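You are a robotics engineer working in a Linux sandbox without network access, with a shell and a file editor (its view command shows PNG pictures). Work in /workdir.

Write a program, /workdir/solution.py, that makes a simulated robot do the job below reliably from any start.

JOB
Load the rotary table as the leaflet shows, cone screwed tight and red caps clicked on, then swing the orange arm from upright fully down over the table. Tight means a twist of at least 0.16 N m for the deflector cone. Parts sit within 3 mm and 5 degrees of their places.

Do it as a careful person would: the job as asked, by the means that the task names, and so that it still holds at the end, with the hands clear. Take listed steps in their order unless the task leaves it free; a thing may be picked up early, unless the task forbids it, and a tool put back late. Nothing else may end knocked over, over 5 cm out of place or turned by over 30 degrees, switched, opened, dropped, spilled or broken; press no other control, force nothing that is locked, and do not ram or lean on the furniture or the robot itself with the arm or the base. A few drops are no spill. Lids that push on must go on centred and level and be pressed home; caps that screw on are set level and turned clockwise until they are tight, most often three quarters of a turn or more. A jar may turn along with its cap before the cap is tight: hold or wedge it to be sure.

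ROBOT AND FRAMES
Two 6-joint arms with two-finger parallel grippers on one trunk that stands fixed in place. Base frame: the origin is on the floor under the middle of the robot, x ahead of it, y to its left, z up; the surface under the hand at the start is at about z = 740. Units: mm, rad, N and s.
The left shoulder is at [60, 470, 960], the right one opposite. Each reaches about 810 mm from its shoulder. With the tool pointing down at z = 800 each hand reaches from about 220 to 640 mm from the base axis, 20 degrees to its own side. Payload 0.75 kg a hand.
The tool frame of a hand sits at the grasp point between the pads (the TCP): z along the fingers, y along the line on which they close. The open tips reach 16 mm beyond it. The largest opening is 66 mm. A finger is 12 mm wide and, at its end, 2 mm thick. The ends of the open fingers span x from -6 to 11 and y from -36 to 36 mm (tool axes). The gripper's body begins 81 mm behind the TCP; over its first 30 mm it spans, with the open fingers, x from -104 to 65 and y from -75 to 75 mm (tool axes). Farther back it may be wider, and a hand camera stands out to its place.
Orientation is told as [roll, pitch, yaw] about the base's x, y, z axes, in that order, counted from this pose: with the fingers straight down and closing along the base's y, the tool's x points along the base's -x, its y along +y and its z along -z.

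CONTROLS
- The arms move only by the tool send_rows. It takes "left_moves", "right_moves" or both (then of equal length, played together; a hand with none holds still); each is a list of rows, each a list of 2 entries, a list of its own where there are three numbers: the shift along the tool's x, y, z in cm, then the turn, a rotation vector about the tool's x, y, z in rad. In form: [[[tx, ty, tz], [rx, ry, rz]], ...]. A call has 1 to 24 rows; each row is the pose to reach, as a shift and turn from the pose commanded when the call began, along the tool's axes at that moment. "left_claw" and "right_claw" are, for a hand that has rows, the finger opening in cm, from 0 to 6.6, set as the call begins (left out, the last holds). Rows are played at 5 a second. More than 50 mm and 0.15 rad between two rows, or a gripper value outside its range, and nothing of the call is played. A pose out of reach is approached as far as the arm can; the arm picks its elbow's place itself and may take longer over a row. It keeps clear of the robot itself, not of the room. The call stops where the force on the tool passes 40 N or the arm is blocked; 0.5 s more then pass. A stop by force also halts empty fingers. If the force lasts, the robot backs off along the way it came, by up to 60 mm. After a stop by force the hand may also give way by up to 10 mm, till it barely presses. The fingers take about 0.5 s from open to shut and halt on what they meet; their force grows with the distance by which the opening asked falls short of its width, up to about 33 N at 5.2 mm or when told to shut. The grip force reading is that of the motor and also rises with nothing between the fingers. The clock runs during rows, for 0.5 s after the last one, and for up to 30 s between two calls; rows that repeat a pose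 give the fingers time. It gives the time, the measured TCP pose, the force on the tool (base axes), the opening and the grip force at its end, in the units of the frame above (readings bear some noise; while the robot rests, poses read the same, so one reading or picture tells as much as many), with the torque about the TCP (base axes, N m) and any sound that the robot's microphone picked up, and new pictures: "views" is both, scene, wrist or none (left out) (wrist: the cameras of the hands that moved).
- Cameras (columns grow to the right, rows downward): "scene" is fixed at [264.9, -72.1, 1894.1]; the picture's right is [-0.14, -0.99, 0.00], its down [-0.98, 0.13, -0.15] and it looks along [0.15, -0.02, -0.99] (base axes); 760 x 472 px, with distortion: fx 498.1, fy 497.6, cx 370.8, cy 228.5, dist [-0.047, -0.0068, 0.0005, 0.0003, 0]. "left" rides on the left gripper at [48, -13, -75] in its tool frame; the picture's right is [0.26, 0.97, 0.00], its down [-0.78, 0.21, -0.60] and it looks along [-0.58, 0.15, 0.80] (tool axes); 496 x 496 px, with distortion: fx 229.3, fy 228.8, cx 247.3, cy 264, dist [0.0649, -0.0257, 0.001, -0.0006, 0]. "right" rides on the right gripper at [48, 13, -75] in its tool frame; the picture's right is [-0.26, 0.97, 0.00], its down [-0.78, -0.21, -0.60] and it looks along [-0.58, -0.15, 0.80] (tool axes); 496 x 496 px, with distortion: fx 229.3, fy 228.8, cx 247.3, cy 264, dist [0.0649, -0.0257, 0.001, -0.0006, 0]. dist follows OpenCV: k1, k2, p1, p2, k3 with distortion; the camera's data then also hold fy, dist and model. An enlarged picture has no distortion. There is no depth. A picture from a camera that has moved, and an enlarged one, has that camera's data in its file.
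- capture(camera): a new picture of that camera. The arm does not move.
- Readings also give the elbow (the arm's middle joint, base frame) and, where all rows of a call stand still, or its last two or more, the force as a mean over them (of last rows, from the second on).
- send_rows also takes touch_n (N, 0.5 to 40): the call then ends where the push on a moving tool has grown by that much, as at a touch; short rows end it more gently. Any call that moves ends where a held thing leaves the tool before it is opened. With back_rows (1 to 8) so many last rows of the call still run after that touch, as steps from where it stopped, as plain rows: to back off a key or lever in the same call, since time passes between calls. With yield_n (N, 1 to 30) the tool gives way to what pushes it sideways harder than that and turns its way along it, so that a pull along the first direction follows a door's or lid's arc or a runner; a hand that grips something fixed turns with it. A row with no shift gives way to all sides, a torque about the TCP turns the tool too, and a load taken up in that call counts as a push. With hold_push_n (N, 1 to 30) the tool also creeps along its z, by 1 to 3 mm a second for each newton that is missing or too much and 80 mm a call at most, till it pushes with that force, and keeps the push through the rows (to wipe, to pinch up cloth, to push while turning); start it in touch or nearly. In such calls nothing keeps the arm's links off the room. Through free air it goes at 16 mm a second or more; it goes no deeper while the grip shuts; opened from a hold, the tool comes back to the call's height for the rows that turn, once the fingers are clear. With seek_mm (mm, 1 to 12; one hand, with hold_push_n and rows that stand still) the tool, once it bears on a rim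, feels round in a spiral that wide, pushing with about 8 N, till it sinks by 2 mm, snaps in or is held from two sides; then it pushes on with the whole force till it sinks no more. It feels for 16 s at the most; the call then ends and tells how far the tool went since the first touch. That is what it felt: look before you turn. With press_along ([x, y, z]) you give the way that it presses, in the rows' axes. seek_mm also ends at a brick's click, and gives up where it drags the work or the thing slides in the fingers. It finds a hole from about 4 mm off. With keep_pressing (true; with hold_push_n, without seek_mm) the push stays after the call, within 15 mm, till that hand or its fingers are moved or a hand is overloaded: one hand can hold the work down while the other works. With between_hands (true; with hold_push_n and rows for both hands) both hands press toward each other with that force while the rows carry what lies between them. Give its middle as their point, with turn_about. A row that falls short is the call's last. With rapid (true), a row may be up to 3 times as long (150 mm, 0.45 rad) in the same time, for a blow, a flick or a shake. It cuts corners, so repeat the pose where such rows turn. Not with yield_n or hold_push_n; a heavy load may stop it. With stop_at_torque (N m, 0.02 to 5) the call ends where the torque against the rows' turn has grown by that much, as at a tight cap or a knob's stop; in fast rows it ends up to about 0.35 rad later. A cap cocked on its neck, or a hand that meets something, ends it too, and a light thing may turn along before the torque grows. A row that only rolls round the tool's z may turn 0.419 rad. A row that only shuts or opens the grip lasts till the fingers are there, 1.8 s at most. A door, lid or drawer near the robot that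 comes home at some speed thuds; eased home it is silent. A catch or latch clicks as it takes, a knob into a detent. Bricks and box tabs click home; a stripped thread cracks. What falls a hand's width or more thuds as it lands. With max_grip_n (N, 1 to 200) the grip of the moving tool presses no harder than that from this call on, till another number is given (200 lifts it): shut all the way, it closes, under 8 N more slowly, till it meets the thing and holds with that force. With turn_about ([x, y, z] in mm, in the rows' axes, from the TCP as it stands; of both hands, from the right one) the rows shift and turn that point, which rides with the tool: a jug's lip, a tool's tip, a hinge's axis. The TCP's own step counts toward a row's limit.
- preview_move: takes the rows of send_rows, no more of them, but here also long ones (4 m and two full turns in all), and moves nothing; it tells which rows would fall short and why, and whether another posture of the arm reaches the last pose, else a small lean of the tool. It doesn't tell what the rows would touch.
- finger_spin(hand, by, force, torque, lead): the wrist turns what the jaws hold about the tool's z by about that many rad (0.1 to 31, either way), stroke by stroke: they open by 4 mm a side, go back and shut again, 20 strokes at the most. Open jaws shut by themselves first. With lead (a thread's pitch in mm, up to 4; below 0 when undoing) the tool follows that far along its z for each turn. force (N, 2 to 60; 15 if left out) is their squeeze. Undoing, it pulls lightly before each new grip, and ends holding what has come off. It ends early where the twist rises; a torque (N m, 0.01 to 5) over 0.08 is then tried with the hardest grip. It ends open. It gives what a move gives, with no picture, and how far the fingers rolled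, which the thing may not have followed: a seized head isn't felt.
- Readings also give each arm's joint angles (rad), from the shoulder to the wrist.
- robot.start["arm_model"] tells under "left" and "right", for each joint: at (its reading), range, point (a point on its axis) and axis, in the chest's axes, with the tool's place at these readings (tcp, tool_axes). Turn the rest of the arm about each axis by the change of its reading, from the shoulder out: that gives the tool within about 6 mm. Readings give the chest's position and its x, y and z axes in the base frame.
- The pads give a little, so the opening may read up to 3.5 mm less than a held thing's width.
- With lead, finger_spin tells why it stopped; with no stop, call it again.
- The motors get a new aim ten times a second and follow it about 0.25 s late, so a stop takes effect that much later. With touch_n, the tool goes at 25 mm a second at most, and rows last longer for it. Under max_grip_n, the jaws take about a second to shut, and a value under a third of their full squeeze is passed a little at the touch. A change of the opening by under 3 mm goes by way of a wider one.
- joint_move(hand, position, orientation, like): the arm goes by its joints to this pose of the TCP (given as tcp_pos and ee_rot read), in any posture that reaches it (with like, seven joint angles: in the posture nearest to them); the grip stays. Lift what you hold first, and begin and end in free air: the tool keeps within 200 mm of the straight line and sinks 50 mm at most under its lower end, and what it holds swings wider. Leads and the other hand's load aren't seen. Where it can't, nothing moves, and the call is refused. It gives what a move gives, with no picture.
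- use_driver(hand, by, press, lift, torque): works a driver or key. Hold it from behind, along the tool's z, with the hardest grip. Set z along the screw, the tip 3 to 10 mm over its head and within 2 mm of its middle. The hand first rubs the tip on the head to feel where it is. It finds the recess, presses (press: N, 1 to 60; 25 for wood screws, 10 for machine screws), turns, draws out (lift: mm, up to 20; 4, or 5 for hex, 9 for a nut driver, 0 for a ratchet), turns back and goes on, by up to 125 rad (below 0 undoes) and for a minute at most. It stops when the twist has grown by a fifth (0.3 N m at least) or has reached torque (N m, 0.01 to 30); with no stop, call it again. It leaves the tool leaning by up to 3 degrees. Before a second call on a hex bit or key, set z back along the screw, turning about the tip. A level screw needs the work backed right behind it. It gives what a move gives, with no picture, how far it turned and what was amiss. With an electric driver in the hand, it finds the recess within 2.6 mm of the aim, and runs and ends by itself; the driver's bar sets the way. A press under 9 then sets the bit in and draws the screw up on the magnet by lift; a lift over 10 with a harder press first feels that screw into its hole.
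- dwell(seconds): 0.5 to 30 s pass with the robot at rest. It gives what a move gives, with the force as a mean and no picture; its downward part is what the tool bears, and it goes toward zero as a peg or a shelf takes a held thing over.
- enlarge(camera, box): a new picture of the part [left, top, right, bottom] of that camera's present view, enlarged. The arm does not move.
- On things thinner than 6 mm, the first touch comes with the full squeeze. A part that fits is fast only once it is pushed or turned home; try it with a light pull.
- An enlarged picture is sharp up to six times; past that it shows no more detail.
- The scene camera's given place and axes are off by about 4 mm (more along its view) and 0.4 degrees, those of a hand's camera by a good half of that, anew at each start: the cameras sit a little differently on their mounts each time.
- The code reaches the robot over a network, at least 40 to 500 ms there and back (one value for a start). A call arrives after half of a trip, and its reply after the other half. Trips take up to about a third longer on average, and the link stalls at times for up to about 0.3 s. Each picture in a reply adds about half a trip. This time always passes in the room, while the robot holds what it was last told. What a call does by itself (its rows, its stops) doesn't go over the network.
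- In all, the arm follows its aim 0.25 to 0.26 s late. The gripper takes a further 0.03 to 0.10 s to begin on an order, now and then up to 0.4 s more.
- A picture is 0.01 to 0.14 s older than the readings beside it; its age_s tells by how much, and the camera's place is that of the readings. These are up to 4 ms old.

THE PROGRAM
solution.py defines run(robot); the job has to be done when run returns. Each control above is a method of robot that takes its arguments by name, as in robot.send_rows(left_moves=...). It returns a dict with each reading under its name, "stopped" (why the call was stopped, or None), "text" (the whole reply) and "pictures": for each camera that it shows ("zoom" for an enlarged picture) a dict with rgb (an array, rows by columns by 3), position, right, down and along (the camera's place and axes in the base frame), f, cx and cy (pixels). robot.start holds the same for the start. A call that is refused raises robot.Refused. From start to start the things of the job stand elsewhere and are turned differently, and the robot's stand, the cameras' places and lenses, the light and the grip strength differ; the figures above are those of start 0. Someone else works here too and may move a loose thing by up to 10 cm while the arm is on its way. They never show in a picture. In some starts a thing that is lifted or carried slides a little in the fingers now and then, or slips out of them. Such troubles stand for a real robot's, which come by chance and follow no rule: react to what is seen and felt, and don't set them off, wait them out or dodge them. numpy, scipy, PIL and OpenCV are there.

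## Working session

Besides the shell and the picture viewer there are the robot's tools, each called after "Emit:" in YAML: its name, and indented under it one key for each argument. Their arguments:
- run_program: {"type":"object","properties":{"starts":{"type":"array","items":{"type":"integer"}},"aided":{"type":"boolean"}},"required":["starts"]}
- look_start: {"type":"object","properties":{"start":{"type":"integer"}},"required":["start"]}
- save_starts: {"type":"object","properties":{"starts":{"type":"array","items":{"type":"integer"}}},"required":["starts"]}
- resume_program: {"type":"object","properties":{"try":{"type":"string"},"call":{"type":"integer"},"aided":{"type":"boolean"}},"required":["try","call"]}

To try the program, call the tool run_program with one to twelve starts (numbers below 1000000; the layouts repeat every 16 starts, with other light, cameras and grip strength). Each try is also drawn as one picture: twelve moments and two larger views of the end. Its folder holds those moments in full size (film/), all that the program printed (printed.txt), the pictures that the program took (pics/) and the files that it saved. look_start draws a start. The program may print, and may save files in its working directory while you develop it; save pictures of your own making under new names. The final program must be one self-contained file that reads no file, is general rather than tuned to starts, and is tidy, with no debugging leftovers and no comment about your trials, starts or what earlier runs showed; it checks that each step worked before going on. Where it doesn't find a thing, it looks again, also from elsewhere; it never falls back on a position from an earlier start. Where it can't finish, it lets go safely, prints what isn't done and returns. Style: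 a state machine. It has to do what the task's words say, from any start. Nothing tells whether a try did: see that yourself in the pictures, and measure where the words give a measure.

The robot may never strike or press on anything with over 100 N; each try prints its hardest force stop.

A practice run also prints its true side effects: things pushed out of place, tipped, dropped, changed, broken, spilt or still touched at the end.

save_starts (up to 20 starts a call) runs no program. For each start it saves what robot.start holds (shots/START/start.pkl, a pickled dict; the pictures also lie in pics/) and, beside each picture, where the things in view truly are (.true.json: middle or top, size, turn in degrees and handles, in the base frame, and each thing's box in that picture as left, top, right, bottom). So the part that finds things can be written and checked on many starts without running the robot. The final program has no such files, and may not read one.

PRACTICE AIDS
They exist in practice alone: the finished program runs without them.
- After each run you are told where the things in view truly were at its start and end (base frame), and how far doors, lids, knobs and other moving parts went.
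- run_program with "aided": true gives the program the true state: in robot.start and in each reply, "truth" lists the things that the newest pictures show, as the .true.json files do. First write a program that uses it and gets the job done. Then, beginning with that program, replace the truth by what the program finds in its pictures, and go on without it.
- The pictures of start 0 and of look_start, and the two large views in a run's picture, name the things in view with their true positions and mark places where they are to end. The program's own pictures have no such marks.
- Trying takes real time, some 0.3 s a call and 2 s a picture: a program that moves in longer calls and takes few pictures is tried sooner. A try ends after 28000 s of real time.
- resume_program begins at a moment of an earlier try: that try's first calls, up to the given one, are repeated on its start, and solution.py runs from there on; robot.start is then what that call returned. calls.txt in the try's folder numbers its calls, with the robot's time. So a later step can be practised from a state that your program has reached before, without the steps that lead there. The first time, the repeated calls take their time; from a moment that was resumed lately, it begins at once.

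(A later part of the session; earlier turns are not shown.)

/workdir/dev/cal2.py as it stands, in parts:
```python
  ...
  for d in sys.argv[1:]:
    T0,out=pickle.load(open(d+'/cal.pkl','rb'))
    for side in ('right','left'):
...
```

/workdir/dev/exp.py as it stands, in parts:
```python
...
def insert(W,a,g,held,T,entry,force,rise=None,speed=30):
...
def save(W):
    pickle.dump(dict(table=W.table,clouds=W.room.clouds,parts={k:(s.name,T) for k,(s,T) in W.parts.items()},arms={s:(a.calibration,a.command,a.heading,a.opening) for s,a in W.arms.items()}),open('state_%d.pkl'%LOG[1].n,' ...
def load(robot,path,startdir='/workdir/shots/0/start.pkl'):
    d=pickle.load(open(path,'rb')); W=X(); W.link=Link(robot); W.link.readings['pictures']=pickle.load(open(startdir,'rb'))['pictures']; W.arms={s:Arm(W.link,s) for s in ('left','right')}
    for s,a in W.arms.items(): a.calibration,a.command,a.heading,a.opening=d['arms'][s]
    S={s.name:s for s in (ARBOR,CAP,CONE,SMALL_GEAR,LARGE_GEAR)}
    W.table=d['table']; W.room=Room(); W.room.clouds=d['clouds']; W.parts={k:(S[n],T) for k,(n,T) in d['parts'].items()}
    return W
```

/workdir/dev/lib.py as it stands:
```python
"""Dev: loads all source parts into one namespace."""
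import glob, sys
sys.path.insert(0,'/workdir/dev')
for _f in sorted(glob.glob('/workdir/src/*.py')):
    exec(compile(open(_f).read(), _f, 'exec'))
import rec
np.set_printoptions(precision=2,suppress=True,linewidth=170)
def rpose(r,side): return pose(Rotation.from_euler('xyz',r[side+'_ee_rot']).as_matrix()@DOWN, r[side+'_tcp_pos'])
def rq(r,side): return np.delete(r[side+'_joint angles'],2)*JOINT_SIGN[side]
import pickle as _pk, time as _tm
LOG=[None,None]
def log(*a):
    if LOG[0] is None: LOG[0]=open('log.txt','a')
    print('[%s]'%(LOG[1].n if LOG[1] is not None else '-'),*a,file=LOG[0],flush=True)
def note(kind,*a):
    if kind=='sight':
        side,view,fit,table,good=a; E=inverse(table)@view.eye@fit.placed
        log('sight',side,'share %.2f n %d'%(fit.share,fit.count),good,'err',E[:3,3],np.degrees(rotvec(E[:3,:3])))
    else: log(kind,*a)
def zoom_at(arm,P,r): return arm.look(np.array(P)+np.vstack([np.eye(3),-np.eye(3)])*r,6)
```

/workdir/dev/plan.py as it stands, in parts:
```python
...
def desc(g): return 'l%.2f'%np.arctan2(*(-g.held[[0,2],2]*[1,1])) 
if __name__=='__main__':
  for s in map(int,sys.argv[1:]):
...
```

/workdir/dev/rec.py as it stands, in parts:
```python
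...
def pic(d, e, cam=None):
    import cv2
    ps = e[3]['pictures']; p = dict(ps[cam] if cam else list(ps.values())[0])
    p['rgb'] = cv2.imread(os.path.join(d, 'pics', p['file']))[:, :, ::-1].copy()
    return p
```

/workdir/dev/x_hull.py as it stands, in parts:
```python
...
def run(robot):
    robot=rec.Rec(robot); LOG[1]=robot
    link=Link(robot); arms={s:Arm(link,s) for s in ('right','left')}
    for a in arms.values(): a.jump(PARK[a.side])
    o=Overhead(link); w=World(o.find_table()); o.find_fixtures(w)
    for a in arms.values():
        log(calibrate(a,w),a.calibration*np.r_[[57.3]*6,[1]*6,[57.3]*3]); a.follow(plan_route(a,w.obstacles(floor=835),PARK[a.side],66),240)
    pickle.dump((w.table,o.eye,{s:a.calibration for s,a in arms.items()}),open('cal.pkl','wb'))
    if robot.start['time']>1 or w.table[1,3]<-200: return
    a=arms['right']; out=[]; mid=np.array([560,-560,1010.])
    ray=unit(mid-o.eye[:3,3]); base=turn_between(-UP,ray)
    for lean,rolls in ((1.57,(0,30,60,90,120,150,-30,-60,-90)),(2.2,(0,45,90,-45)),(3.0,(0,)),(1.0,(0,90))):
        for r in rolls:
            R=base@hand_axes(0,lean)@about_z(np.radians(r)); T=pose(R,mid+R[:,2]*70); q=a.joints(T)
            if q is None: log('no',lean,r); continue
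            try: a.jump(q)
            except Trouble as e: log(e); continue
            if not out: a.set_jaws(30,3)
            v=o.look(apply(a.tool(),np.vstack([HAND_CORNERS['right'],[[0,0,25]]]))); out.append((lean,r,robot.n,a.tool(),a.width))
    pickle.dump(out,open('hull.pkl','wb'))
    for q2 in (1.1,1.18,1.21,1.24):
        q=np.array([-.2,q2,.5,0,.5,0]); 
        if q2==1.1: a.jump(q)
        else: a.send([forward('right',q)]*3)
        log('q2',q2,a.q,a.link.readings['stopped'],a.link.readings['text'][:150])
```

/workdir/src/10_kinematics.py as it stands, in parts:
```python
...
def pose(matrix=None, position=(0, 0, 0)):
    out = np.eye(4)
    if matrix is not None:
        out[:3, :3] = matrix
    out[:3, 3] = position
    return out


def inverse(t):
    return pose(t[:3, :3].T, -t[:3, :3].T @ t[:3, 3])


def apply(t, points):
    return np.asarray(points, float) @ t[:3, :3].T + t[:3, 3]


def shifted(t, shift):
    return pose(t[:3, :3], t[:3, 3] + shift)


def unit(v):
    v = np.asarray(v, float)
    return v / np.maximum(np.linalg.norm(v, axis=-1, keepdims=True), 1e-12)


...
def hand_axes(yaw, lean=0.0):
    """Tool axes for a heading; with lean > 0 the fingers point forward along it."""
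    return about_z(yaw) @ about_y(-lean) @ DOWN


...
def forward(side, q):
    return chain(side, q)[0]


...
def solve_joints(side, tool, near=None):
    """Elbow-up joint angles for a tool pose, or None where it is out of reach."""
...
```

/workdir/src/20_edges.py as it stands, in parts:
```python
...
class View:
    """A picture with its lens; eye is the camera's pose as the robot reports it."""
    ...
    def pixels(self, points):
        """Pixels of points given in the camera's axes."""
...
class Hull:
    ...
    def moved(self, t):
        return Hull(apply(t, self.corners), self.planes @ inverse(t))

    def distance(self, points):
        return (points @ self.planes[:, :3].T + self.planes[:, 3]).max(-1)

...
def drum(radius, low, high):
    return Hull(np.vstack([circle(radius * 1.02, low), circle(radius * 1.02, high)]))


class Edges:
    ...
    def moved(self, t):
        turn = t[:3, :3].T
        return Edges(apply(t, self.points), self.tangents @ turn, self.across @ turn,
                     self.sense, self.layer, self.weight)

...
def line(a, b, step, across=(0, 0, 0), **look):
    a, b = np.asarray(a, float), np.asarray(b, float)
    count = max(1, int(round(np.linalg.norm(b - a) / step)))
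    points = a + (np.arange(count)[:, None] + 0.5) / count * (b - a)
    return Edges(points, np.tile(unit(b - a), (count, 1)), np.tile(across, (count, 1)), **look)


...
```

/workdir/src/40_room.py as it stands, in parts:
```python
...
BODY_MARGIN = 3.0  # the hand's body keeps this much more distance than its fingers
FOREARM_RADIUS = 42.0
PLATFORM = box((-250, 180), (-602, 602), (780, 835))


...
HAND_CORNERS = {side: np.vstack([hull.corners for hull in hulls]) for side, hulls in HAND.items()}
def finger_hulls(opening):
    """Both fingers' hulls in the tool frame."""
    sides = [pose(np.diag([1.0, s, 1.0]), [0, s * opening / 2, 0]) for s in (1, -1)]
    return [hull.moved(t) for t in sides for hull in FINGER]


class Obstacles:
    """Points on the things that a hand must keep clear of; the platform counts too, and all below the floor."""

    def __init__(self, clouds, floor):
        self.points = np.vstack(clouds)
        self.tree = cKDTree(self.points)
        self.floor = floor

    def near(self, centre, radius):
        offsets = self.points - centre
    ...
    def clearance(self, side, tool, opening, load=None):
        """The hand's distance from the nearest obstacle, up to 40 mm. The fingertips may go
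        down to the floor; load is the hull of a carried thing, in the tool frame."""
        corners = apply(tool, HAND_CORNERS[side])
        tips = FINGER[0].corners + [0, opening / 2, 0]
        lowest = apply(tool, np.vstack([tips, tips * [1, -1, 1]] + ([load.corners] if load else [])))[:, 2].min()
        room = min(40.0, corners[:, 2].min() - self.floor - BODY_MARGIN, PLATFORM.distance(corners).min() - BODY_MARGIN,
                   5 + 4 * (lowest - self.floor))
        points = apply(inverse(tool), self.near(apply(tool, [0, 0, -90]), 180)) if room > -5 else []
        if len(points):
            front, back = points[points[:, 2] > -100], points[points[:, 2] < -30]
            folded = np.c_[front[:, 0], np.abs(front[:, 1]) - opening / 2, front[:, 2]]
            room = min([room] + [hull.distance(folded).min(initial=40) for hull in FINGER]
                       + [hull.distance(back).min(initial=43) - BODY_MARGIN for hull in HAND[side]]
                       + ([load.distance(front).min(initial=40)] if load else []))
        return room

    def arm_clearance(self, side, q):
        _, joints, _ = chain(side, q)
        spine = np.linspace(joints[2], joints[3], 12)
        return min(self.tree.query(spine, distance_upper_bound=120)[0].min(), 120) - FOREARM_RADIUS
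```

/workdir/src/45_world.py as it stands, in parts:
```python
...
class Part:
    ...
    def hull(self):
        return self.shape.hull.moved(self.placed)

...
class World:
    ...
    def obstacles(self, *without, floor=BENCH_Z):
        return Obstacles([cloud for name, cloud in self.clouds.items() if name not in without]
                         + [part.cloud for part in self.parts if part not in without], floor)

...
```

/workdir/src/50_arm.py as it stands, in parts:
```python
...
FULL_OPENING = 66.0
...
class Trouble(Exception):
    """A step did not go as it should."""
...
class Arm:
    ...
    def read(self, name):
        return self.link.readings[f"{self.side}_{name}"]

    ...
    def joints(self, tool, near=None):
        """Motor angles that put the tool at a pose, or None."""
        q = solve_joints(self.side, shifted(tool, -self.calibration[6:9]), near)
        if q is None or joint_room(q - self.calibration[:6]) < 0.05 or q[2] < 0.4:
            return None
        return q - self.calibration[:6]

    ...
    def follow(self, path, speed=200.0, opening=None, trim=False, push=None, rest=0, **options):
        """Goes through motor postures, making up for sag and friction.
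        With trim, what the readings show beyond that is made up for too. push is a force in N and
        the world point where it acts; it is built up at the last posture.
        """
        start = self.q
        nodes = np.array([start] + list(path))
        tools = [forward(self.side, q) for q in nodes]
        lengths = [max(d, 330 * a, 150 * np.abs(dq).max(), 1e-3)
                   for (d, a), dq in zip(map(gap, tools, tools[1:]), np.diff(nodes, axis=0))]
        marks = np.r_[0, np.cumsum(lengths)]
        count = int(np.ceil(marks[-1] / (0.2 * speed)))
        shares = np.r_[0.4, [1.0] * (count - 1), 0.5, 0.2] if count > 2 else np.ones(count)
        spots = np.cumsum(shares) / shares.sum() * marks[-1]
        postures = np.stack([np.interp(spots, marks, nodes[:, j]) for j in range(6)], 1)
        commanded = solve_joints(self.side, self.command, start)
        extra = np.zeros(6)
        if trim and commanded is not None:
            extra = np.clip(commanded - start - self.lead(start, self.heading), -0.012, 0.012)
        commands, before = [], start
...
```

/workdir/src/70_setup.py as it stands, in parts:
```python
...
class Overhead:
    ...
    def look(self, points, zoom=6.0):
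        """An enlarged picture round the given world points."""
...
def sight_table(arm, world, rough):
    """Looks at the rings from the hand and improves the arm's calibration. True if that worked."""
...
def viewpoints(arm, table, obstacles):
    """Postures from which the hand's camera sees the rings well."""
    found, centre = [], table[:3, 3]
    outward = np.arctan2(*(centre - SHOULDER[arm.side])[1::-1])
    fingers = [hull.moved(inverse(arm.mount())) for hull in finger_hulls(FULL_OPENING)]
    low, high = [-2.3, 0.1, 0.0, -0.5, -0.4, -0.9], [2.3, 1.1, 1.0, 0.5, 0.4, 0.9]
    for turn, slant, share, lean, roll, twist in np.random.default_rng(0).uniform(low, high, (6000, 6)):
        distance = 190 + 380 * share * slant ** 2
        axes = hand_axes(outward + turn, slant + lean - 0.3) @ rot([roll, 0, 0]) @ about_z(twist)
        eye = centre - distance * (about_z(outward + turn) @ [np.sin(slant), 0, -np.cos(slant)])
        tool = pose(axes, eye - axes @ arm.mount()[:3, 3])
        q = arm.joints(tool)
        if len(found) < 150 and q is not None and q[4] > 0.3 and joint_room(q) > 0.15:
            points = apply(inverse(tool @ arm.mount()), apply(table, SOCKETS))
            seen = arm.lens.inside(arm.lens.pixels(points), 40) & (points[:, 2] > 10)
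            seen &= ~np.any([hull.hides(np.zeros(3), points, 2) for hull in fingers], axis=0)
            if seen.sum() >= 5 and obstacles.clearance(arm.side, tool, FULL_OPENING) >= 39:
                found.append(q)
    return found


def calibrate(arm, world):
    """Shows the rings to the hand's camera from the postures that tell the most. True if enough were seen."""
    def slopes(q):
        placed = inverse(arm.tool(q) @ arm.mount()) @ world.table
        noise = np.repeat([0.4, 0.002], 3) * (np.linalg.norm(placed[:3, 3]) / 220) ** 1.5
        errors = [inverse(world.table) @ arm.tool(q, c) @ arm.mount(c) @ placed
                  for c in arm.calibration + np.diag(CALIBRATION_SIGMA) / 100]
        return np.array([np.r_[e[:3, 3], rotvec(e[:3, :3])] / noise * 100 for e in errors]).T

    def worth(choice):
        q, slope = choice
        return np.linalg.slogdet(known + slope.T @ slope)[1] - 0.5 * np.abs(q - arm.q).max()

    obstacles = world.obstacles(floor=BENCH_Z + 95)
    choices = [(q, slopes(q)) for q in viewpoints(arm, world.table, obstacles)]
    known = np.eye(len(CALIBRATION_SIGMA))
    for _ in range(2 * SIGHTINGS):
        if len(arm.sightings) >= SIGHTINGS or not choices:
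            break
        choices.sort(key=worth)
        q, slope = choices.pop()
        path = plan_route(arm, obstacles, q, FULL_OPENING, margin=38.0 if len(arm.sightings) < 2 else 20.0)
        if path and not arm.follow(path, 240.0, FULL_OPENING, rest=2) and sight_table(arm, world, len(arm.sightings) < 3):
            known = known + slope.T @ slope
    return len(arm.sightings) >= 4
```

```bash
cd /workdir; cat > src/55_route.py <<'EOF'
# ---------------------------------------------------------------- routes through free air

PARK = {side: solve_joints(side, pose(hand_axes(-1.5 * s), [30, 230 * s, 1100])) for side, s in (("left", 1), ("right", -1))}
DRAWN_IN = np.array([0.0, 0.25, 1.5, 0.0, 1.3, 0.0])  # a posture in which the arm can swing past everything
LEVERAGE = np.array([650.0, 650.0, 450.0, 200.0, 250.0, 110.0])  # how far a joint moves the hand, in mm per rad


class Air:
    """The free space for an arm on its way between two postures; near them it may be as tight as they are."""

    def __init__(self, arm, obstacles, opening, load, ends, margin):
        self.arm, self.obstacles, self.opening, self.load, self.margin = arm, obstacles, opening, load, margin
        self.ends = [(arm.tool(q), self.room(q)) for q in ends]

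    def room(self, q):
        return min(self.obstacles.clearance(self.arm.side, self.arm.tool(q), self.opening, self.load),
                   self.obstacles.arm_clearance(self.arm.side, q + self.arm.calibration[:6]))

    def spare(self, q):
        tool = self.arm.tool(q)
        return self.room(q) - min([self.margin] + [tight - 1.5 + self.margin / 120 * gap(tool, end)[0] for end, tight in self.ends])

    def reach(self, a, b):
        """The share of the straight way between two postures that is free."""
        length, free, share = np.abs(b - a) @ LEVERAGE + 1e-6, 0.0, 0.0
        while free < 1 and (spare := self.spare(a + share * (b - a))) >= 0:
            free, share = share, min(share + max(2 * spare, 10.0) / length, 1.0)
        return free

    def is_free(self, nodes):
        return all(q is not None for q in nodes) and all(self.reach(a, b) == 1 for a, b in zip(nodes, nodes[1:]))


def raised(arm, q, level, pull):
    """The posture with the hand at least at that level and nearer to the shoulder by at least pull."""
    tool = arm.tool(q)
    inward = unit((SHOULDER[arm.side] - tool[:3, 3]) * [1, 1, 0])
    postures = (arm.joints(shifted(tool, max(level - tool[2, 3], 0) * UP + (pull + more) * inward), q) for more in (0, 15, 40, 80))
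    return next((found for found in postures if found is not None), None)


def plain_route(air, start, goal):
    """Up, in, across, out and down, as low and short as is free."""
    for level, pull in ((0, 0), (870, 0), (900, 80), (950, 0), (950, 170), (1040, 220)):
        nodes = [start] + [raised(air.arm, q, level, p) for q, p in ((start, 0), (start, pull), (goal, pull), (goal, 0))] + [goal]
        if air.is_free(nodes):
            return nodes
    return None


def winding_route(air, start, goal):
    """Grows branching ways from both ends, towards the drawn-in posture, until they meet; then cuts corners."""
    random = np.random.default_rng(0)
    trees = [[[start]], [[goal]]]

    def grow(tree, target):
        way = min(tree, key=lambda way: np.abs(way[-1] - target) @ LEVERAGE)
        share = air.reach(way[-1], target)
        if share > 0:
            tree.append(way + [way[-1] + (1 if share == 1 else 0.7 * share) * (target - way[-1])])
        return share

    for turn in range(600):
        own, other = trees[turn % 2], trees[1 - turn % 2]
        end = own[random.integers(len(own))][-1]
        hub = DRAWN_IN + end * [1, 0, 0, 0, 0, 1] + random.normal(0, 0.3, 6)
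        target = end + random.uniform() ** 2 * (hub - end) + random.normal(0, 1, 6) * random.choice([8, 25, 60]) / LEVERAGE
        if grow(own, np.clip(target, JOINT_LOW + 0.03, JOINT_HIGH - 0.03)) > 0 and grow(other, own[-1][-1]) == 1:
            nodes = trees[0][-1] + trees[1][-1][-2::-1]
            short = [0]
            while short[-1] < len(nodes) - 1:
                here = short[-1]
                short.append(next(k for k in range(len(nodes) - 1, here, -1) if k == here + 1 or air.is_free([nodes[here], nodes[k]])))
            return [nodes[k] for k in short]
    return None


def plan_route(arm, obstacles, goal, opening, load=None, start=None, margin=16.0):
    """Postures that lead to the goal, and the speed that the room allows at each; or None."""
    start = arm.q if start is None else start
    for planner, share in ((plain_route, 1.0), (winding_route, 1.0), (winding_route, 0.5)):
        air = Air(arm, obstacles, opening, load, (start, goal), margin * share)
        nodes = planner(air, start, goal)
        if nodes:
            path = [q for a, b in zip(nodes, nodes[1:]) for q in np.linspace(a, b, int(np.abs(b - a) @ LEVERAGE / 60) + 2)[1:]]
            return path, np.clip([9 * air.room(q) for q in path], 60, 240)
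    return None


def travel(arm, obstacles, goal, opening, load=None, margin=16.0):
    """Takes an arm to a posture through free air. An empty hand opens as told on the way."""
    route = plan_route(arm, obstacles, goal, opening if load else max(opening, arm.width), load, margin=margin)
    if route is None:
        raise Trouble(f"the {arm.side} arm finds no free way")
    stopped = arm.follow(*route, None if load else opening, rest=1)
    if stopped:
        raise Trouble(stopped)
EOF
python3 - <<'EOF'
p='/workdir/src/50_arm.py'; s=open(p).read()
s=s.replace('''        marks = np.r_[0, np.cumsum(lengths)]
        count = int(np.ceil(marks[-1] / (0.2 * speed)))''','''        marks = np.r_[0, np.cumsum(np.divide(lengths, speed))]
        count = int(np.ceil(marks[-1] / 0.2))''')
open(p,'w').write(s)
p='/workdir/src/40_room.py'; s=open(p).read()
s=s.replace('''PLATFORM = box((-250, 180), (-602, 602), (780, 835))
''','''# What each hand must keep out of: the robot's platform, its own arm's foot and the other arm where it is parked.
ROBOT = {side: [box((-250, 180), (-602, 602), (600, 835)), drum(85, 835, 1020).moved(pose(None, SHOULDER[side] * [1, 1, 0])),
                box((-250, 170), (-100 * s, -602 * s), (835, 1500))] for side, s in (("left", 1), ("right", -1))}
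''')
s=s.replace('''        room = min(40.0, corners[:, 2].min() - self.floor - BODY_MARGIN, PLATFORM.distance(corners).min() - BODY_MARGIN,
                   5 + 4 * (lowest - self.floor))''','''        room = min(40.0, corners[:, 2].min() - self.floor - BODY_MARGIN, 5 + 4 * (lowest - self.floor),
                   *(hull.distance(corners).min() - 10 for hull in ROBOT[side]))''')
s=s.replace("the platform counts too","the robot counts too")
open(p,'w').write(s)
p='/workdir/src/70_setup.py'; s=open(p).read()
s=s.replace('''        path = plan_route(arm, obstacles, q, FULL_OPENING, margin=38.0 if len(arm.sightings) < 2 else 20.0)
        if path and not arm.follow(path, 240.0, FULL_OPENING, rest=2) and sight_table(arm, world, len(arm.sightings) < 3):
''','''        route = plan_route(arm, obstacles, q, FULL_OPENING, margin=38.0 if len(arm.sightings) < 2 else 24.0)
        if route and not arm.follow(*route, FULL_OPENING, rest=2) and sight_table(arm, world, len(arm.sightings) < 3):
''')
s=s.replace('''            if seen.sum() >= 5 and obstacles.clearance(arm.side, tool, FULL_OPENING) >= 39:''','''            room = min(obstacles.clearance(arm.side, tool, FULL_OPENING), obstacles.arm_clearance(arm.side, q))
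            if seen.sum() >= 5 and room >= 39:''')
open(p,'w').write(s)
p='/workdir/dev/x_hull.py'; s=open(p).read()
s=s.replace("a.follow(plan_route(a,w.obstacles(floor=835),PARK[a.side],66),240)","travel(a,w.obstacles(floor=835),PARK[a.side],66)")
s=s.replace("for a in arms.values():\n        log(","for a in list(arms.values())[:1]:\n        log(")
s=s[:s.index("    a=arms['right']; out")]+'''    a=arms['right']; out=[]
    for q1,q2,q3,q5,rolls in ((-.3,.3,1.0,.35,(0,30,60,90,120,150,-30,-60,-90)),(-.3,.45,1.3,-.9,(0,45,90,-45)),(-.3,.7,1.1,-1.75,(0,)),(-.3,.3,1.0,.9,(0,90))):
        for r in rolls:
            q=np.array([q1,q2,q3,0,q5,np.radians(r)])
            try: travel(a,w.obstacles(floor=835),q,30)
            except Trouble as e: log(e); continue
            v=o.look(apply(a.tool(),np.vstack([HAND_CORNERS['right'],[[0,0,25]]]))); out.append((q5,r,robot.n,a.tool(),a.width)); log(q,a.q)
    pickle.dump(out,open('hull.pkl','wb'))
'''
open(p,'w').write(s)
EOF
cp dev/x_hull.py solution.py; cd dev; export OMP_NUM_THREADS=1 OPENBLAS_NUM_THREADS=1; time python3 plan.py 3 6 7 8 12 2>&1 | cut -c1-600
```

```text
3 [ 453. -322.] t 27 worst 7.0 co:1.5 ar:0.0 ar:0.4 ar:1.5 ar:2.0 ar:1.9 ca~[ 10. 210.]:0.5 ar~[ -98. -210.]:15.3l1.80 ar:2.6 sm:0.4 sm:0.8 la:1.3 la:3.0 sm:3.0 la:5.4l-0.30 ca:0.8 ca:1.2 ca:2.1 ca:4.1l0.55 Lca~[-90. 390.]:10.9l-0.00 ca:1.9 Lca~[-90. 390.]:10.3l0.30 ca:1.8
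6 [ 451. -317.] t 20 worst 0.7 co:0.1 ar:0.0 ar:0.4 ar:1.5 ar:1.1 ar:1.3 ar:3.0 la:0.0 sm:0.4 la:0.9 sm:2.2 la:3.4 sm:5.4l-0.30 ca:1.2 ca:2.3 ca:2.2 ca:6.5l0.55 ca:7.0l0.80 Lca~[-30. 370.]:12.6l0.30 ca:2.7
7 [ 461. -177.] t 15 worst 1.0 co:0.9 ar:2.5 ar:2.8 ar:2.8 Lar:6.6l0.55 Lar:4.8l1.00 Lar~[-170.  190.]:13.4l0.80 ar:1.3 la:0.1 sm:0.4 la:0.7 sm:0.8 la:2.8 sm:3.4 ca:0.7 Lca:5.5l0.80 Lca:5.6l0.80 Lca~[-170.  150.]:8.2l-0.00 ca:1.1 Lca~[-170.  150.]:9.9l-0.00 ca:2.9 Lca~[-170.  150.]:12.9l0.55 ca:3.0
8 [ 447. -117.] t 16 worst 5.9 co:0.0 ar:0.1 ar:0.4 ar:3.4 Lar:4.3l0.30 Lar:2.4 Lar~[-190.   90.]:22.2l1.80 Lar:8.1l1.20 la:0.0 sm:0.5 sm:1.6 la:1.9 sm:3.1 la:3.3 ca:2.2 Lca:3.5 Lca:4.1l0.55 Lca:5.2l0.80 Lca:6.5l0.80 Lca~[-170.  110.]:10.1l-0.00 ca:3.0
12 [ 460. -315.] t 16 worst 1.6 co:0.1 ar:0.0 ar:1.4 ar:1.1 ar:2.8 ar:2.7 Lar~[-150.  370.]:9.9l-0.00 ar:0.8 la:0.7 la:1.5 sm:1.6 sm:1.6 sm:3.0 la:5.3l0.80 ca:1.0 ca:2.6 ca:2.6 ca:4.3l0.55 ca:7.5l0.80 Lca~[-150.  370.]:10.5l0.30 ca:1.9
real	1m35.519s
user	1m35.327s
sys	0m0.120s
```

Emit:
run_program:
  starts: [9]

```text
start 9: the program ran to its end; ended at 118 s after 54 calls; force stops 0; side effects: none; picture: runs/015_start9/film.png
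truly, at the start (base frame, mm): arbor middle [446.0, 174.0, 768.0], turned 111.0 degrees; large gear middle [313.0, -161.0, 748.0], turned 28.0 degrees; arbor middle [291.0, 43.0, 768.0], turned 106.0 degrees; small gear middle [385.0, -486.0, 752.0], turned -102.0 degrees; arbor middle [381.0, 286.0, 768.0], turned -106.0 degrees; large gear middle [612.0, -271.0, 748.0], turned 144.0 degrees; arbor middle [309.0, 243.0, 768.0], turned 164.0 degrees; small gear middle [563.0, -512.0, 748.0], turned 0.0 degrees; arbor middle [486.0, 20.0, 768.0], turned 32.0 degrees; large gear middle [365.0, -317.0, 752.0], turned -27.0 degrees; arbor middle [308.0, 132.0, 768.0], turned -41.0 degrees; small gear middle [504.0, -603.0, 748.0], turned 40.0 degrees; mask cap middle [489.0, 199.0, 754.0], turned 20.0 degrees; mask cap middle [296.0, -1.0, 750.0], turned -87.0 degrees; mask cap middle [605.0, -57.0, 750.0], turned -159.0 degrees; mask cap middle [655.0, -51.0, 750.0], turned 115.0 degrees
truly, at the end (base frame, mm): arbor middle [446.0, 174.0, 768.0], turned 111.0 degrees; large gear middle [313.0, -161.0, 748.0], turned 28.0 degrees; arbor middle [291.0, 43.0, 768.0], turned 106.0 degrees; small gear middle [385.0, -486.0, 752.0], turned -102.0 degrees; arbor middle [381.0, 286.0, 768.0], turned -106.0 degrees; large gear middle [612.0, -271.0, 748.0], turned 144.0 degrees; arbor middle [309.0, 243.0, 768.0], turned 164.0 degrees; small gear middle [563.0, -512.0, 748.0], turned 0.0 degrees; arbor middle [486.0, 20.0, 768.0], turned 32.0 degrees; large gear middle [365.0, -317.0, 752.0], turned -27.0 degrees; arbor middle [308.0, 132.0, 768.0], turned -41.0 degrees; small gear middle [504.0, -603.0, 748.0], turned 40.0 degrees; mask cap middle [489.0, 199.0,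 754.0], turned 20.0 degrees; mask cap middle [296.0, -1.0, 750.0], turned -87.0 degrees; mask cap middle [605.0, -57.0, 750.0], turned -159.0 degrees; mask cap middle [655.0, -51.0, 750.0], turned 115.0 degrees
```

```bash
cd /workdir; cut -c1-200 runs/015_start9/log.txt | tail -24; cat > dev/t17.py <<'EOF'
import sys; sys.path.insert(0,'/workdir/dev')
from lib import *
import pickle
d='/workdir/runs/015_start9'; R={e[0]:e for e in rec.load(d)}; table,eye,cal=pickle.load(open(d+'/cal.pkl','rb')); H=pickle.load(open(d+'/hull.pkl','rb'))
def views():
    for q5,r,n,T,wd in H:
        v=View(rec.pic(d,R[n])); v.eye=eye; yield q5,r,v,T,wd
if __name__=='__main__':
    ims=[]
    for q5,r,v,T,wd in views():
        im=np.ascontiguousarray((255*(v.rgb/255)**.6).astype(np.uint8)[:,:,::-1])
        for h in HAND['right']+finger_hulls(wd):
            px=v.pixels(apply(inverse(eye)@T,h.corners)); cv2.polylines(im,[cv2.convexHull(np.round(px).astype(np.int32))],True,(0,255,0),1)
        cv2.putText(im,f'{q5} {r}',(5,20),0,.7,(0,0,255),2); ims.append(im)
    for k in range(0,16,4): cv2.imwrite(f'/workdir/view/h{k//4}.png',np.vstack([np.hstack(ims[k:k+2]),np.hstack(ims[k+2:k+4])]))
EOF
python3 dev/t17.py
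```

```text
[6] fixture steel tray 0.3190341327019481 [ 81.28 272.29 -48.  ] -1.9437647488396155
[9] sight right share 0.90 n 376 True err [ 5.21  2.15 -3.35] [ 0.81 -0.73 -3.58]
[11] sight right share 0.81 n 284 True err [ 2.44 -3.31  0.26] [-0.57  0.05 -0.31]
[13] sight right share 0.87 n 430 True err [-1.74  2.67 -0.06] [-0.12 -0.36 -0.02]
[15] sight right share 0.88 n 351 True err [ 0.17 -0.5  -0.02] [-0.31 -0.25  0.01]
[17] sight right share 0.91 n 337 True err [0.13 0.15 0.03] [-0.08 -0.3   0.07]
[19] sight right share 0.89 n 345 True err [-0.05  0.28  0.77] [ 0.15 -0.17 -0.15]
[19] True [ 0.79  0.01 -0.21 -0.8   0.85 -2.85  0.55 -3.28 -0.41  0.37  1.42 -1.7  -0.05  0.16 -0.01]
[23] [-0.3   0.3   1.    0.    0.35  0.  ] [-0.3   0.3   0.99 -0.    0.35  0.  ]
[25] [-0.3   0.3   1.    0.    0.35  0.52] [-0.3   0.3   1.01  0.01  0.35  0.52]
[27] [-0.3   0.3   1.    0.    0.35  1.05] [-0.3   0.3   1.   -0.    0.35  1.05]
[29] [-0.3   0.3   1.    0.    0.35  1.57] [-0.3   0.3   1.    0.01  0.35  1.57]
[31] [-0.3   0.3   1.    0.    0.35  2.09] [-0.3   0.3   1.   -0.    0.35  2.1 ]
[33] [-0.3   0.3   1.    0.    0.35  2.62] [-0.3   0.3   1.   -0.01  0.35  2.62]
[36] [-0.3   0.3   1.    0.    0.35 -0.52] [-0.3   0.3   0.99  0.    0.36 -0.53]
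[38] [-0.3   0.3   1.    0.    0.35 -1.05] [-0.3   0.3   1.    0.02  0.35 -1.07]
[40] [-0.3   0.3   1.    0.    0.35 -1.57] [-0.3   0.29  1.   -0.02  0.35 -1.56]
[42] [-0.3   0.45  1.3   0.   -0.9   0.  ] [-0.3   0.45  1.29  0.01 -0.9  -0.  ]
[44] [-0.3   0.45  1.3   0.   -0.9   0.79] [-0.3   0.45  1.3  -0.   -0.9   0.78]
[46] [-0.3   0.45  1.3   0.   -0.9   1.57] [-0.3   0.45  1.3   0.   -0.9   1.58]
[48] [-0.3   0.45  1.3   0.   -0.9  -0.79] [-0.3   0.45  1.3  -0.   -0.89 -0.79]
[50] [-0.3   0.7   1.1   0.   -1.75  0.  ] [-0.3   0.7   1.1   0.   -1.75 -0.  ]
[52] [-0.3  0.3  1.   0.   0.9  0. ] [-0.3  0.3  1.  -0.   0.9  0. ]
[54] [-0.3   0.3   1.    0.    0.9   1.57] [-0.3   0.31  0.99 -0.    0.9   1.58]
```

View /workdir/view/h0.png

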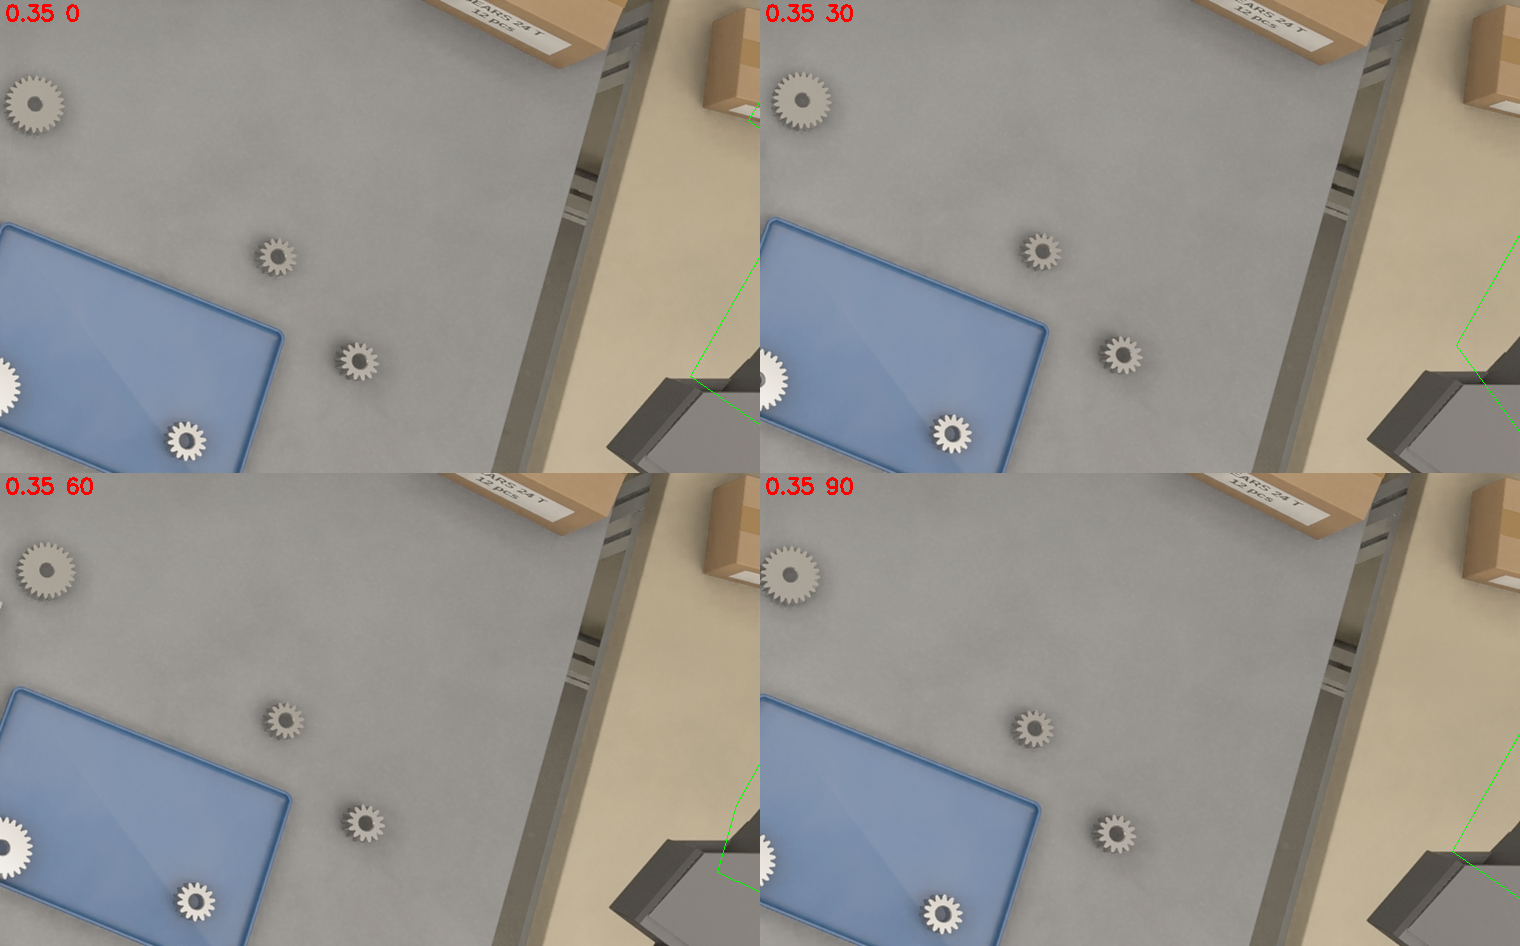

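```bash
cd /workdir; sed -i 's/for q1,q2,q3,q5,rolls in .*/for q1,q2,q3,q5,rolls in ((.15,.45,1.8,-.35,(0,30,60,90,120,150,-30,-60,-90)),(.15,.6,1.75,-1.2,(0,45,90,-45)),(.15,.75,1.55,-1.75,(0,)),(.15,.3,1.6,.45,(0,90))):/' dev/x_hull.py; cp dev/x_hull.py solution.py; cat > dev/t18.py <<'EOF'
from t17 import *
v=View(rec.pic(d,R[3]))
for q1,q2,q3,q5 in ((.15,.45,1.8,-.35),(.15,.6,1.75,-1.2),(.15,.75,1.55,-1.75),(.15,.3,1.6,.45)):
    T=forward('right',[q1,q2,q3,0,q5,0]); px=v.pixels(apply(inverse(eye)@T,HAND_CORNERS['right'])); print(T[:3,3],px.min(0),px.max(0),np.degrees(np.arccos(T[:3,2]@unit(T[:3,3]-eye[:3,3]))))
EOF
cd dev; python3 t18.py
```

```text
[ 659.7  -379.36  951.22] [518.06 207.73] [612.73 326.07] 52.90947552174374
[ 667.36 -378.21 1044.74] [523.32 211.5 ] [620.77 319.38] 91.87576742009233
[ 629.69 -383.9  1109.28] [526.75 197.36] [623.72 301.19] 124.95258973531668
[ 625.1  -384.59  991.68] [528.16 183.84] [632.13 316.89] 30.78202333936592
```

```bash
cd /workdir; sed -i 's/for q1,q2,q3,q5,rolls in .*/for q1,q2,q3,q5,rolls in ((.15,.6,1.75,-1.17,(0,30,60,90,120,150,-30,-60,-90)),(.15,.45,1.8,-.35,(0,45,90,-45)),(.15,.75,1.55,-1.75,(0,90)),(.15,.3,1.6,.45,(0,))):/' dev/x_hull.py; cp dev/x_hull.py solution.py; sed -i 's/015_start9/016_start9/' dev/t17.py
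```

```text
(no output)
```

Emit:
run_program:
  starts: [9]

```text
start 9: the program ran to its end; ended at 121 s after 54 calls; force stops 0; side effects: none; picture: runs/016_start9/film.png
truly, at the start (base frame, mm): arbor middle [446.0, 174.0, 768.0], turned 111.0 degrees; large gear middle [313.0, -161.0, 748.0], turned 28.0 degrees; arbor middle [291.0, 43.0, 768.0], turned 106.0 degrees; small gear middle [385.0, -486.0, 752.0], turned -102.0 degrees; arbor middle [381.0, 286.0, 768.0], turned -106.0 degrees; large gear middle [612.0, -271.0, 748.0], turned 144.0 degrees; arbor middle [309.0, 243.0, 768.0], turned 164.0 degrees; small gear middle [563.0, -512.0, 748.0], turned 0.0 degrees; arbor middle [486.0, 20.0, 768.0], turned 32.0 degrees; large gear middle [365.0, -317.0, 752.0], turned -27.0 degrees; arbor middle [308.0, 132.0, 768.0], turned -41.0 degrees; small gear middle [504.0, -603.0, 748.0], turned 40.0 degrees; mask cap middle [489.0, 199.0, 754.0], turned 20.0 degrees; mask cap middle [296.0, -1.0, 750.0], turned -87.0 degrees; mask cap middle [605.0, -57.0, 750.0], turned -159.0 degrees; mask cap middle [655.0, -51.0, 750.0], turned 115.0 degrees
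truly, at the end (base frame, mm): arbor middle [446.0, 174.0, 768.0], turned 111.0 degrees; large gear middle [313.0, -161.0, 748.0], turned 28.0 degrees; arbor middle [291.0, 43.0, 768.0], turned 106.0 degrees; small gear middle [385.0, -486.0, 752.0], turned -102.0 degrees; arbor middle [381.0, 286.0, 768.0], turned -106.0 degrees; large gear middle [612.0, -271.0, 748.0], turned 144.0 degrees; arbor middle [309.0, 243.0, 768.0], turned 164.0 degrees; arbor middle [486.0, 20.0, 768.0], turned 32.0 degrees; large gear middle [365.0, -317.0, 752.0], turned -27.0 degrees; arbor middle [308.0, 132.0, 768.0], turned -41.0 degrees; small gear middle [504.0, -603.0, 748.0], turned 40.0 degrees; mask cap middle [489.0, 199.0, 754.0], turned 20.0 degrees; mask cap middle [296.0, -1.0, 750.0], turned -87.0 degrees; mask cap middle [605.0, -57.0, 750.0], turned -159.0 degrees; mask cap middle [655.0, -51.0, 750.0], turned 115.0 degrees; mask cap middle [672.0, 280.0, 750.0], turned -128.0 degrees
```

```bash
cd /workdir; python3 dev/t17.py
```

```text
(no output)
```

View /workdir/view/h0.png

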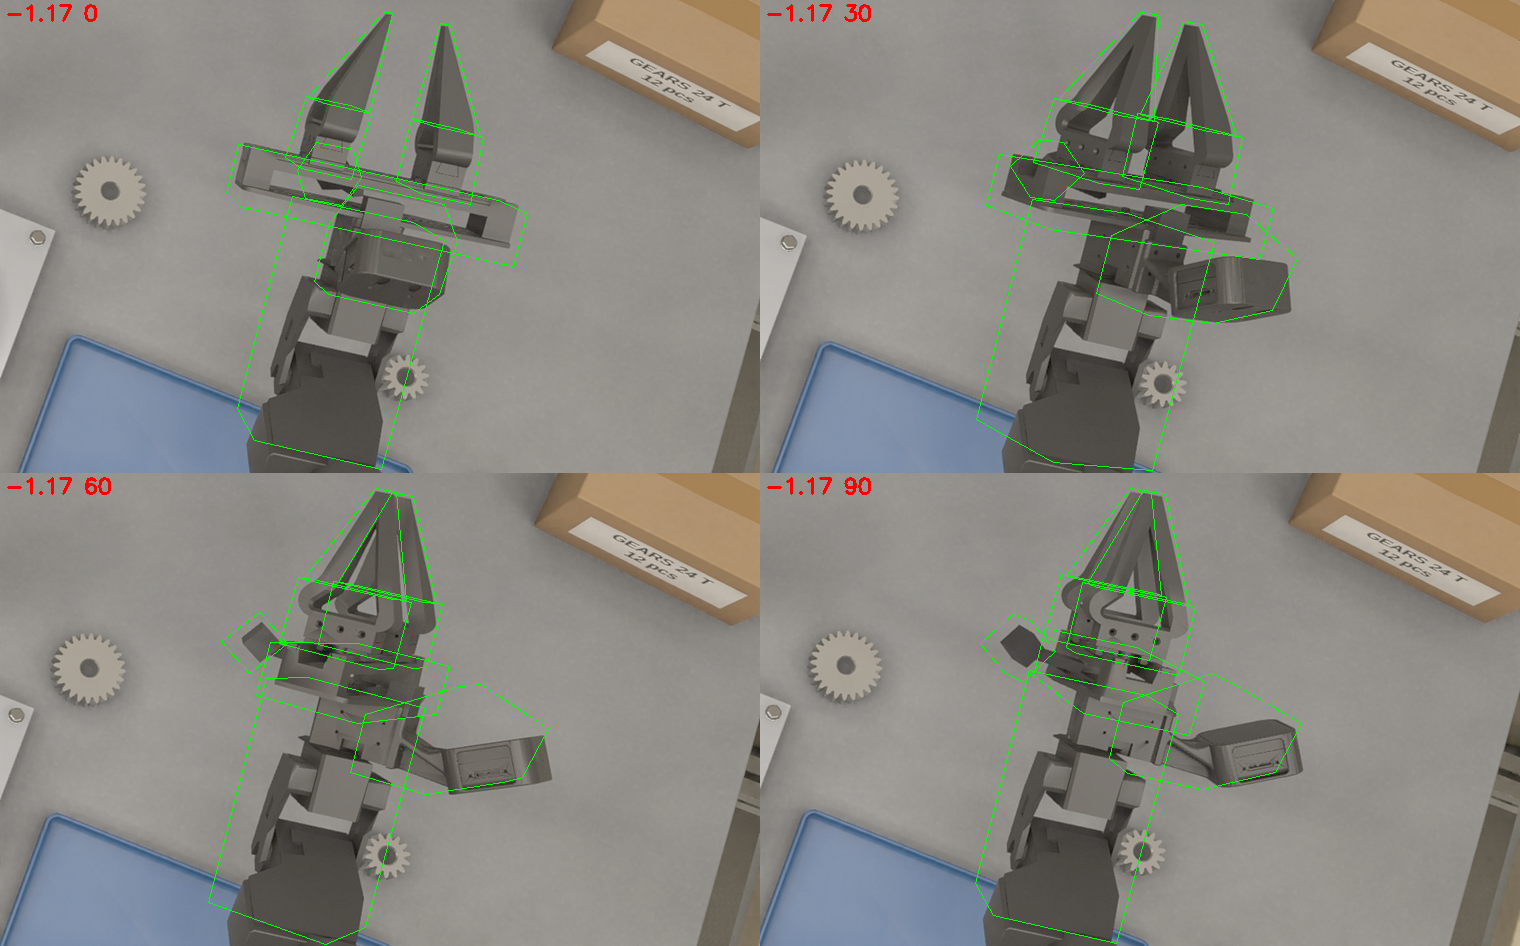

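```bash
cd /workdir; cat > dev/t19.py <<'EOF'
from t17 import *
xs,ys,zs=np.arange(-125,80,1.),np.arange(-90,91,1.),np.arange(-190,22,2.)
G=np.stack(np.meshgrid(xs,ys,zs,indexing='ij'),-1).astype(np.float32); out=np.zeros(G.shape[:3],np.uint8); ms=[]
for q5,r,v,T,wd in views():
    g=v.rgb.mean(2); m=((g<0.72*np.percentile(g,70))&(np.abs(v.rgb[...,0]-v.rgb[...,2])<22)).astype(np.uint8); m=cv2.morphologyEx(m,cv2.MORPH_CLOSE,np.ones((5,5))); ms.append(m*255)
    M=(inverse(eye)@T).astype(np.float32)
    for k in range(len(zs)):
        px=v.pixels(G[:,:,k]@M[:3,:3].T+M[:3,3]).astype(np.float32); out[:,:,k]+=1-cv2.remap(m,px[...,0],px[...,1],cv2.INTER_NEAREST,borderMode=cv2.BORDER_CONSTANT,borderValue=1)
print(wd); V=out<=1
tiles=[]
for z0 in (10,-10,-30,-44,-54,-62,-70,-78,-84,-90,-96,-102,-110,-118,-126,-134,-146,-160,-174,-186):
    k=int(np.argmin(abs(zs-z0))); s=V[:,:,k]; im=np.dstack([255-120*s.astype(np.uint8)-60*(out[:,:,k]==0).astype(np.uint8)]*3); im=cv2.resize(im,None,fx=1.7,fy=1.7,interpolation=cv2.INTER_NEAREST)
    for t in range(-120,81,20): cv2.line(im,(0,int((t+125)*1.7)),(400,int((t+125)*1.7)),(255,0,0) if t==0 else (255,200,200),1); cv2.line(im,(int((t+90)*1.7),0),(int((t+90)*1.7),400),(255,0,0) if t==0 else (255,200,200),1)
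    cv2.putText(im,str(z0),(3,15),0,.55,(0,0,255),2); tiles.append(im)
cv2.imwrite('/workdir/view/a.png',np.vstack([np.hstack(tiles[i:i+5]) for i in range(0,20,5)]))
np.save('/tmp/V.npy',V)
EOF
cd dev; python3 t19.py
```

```text
29.8
```

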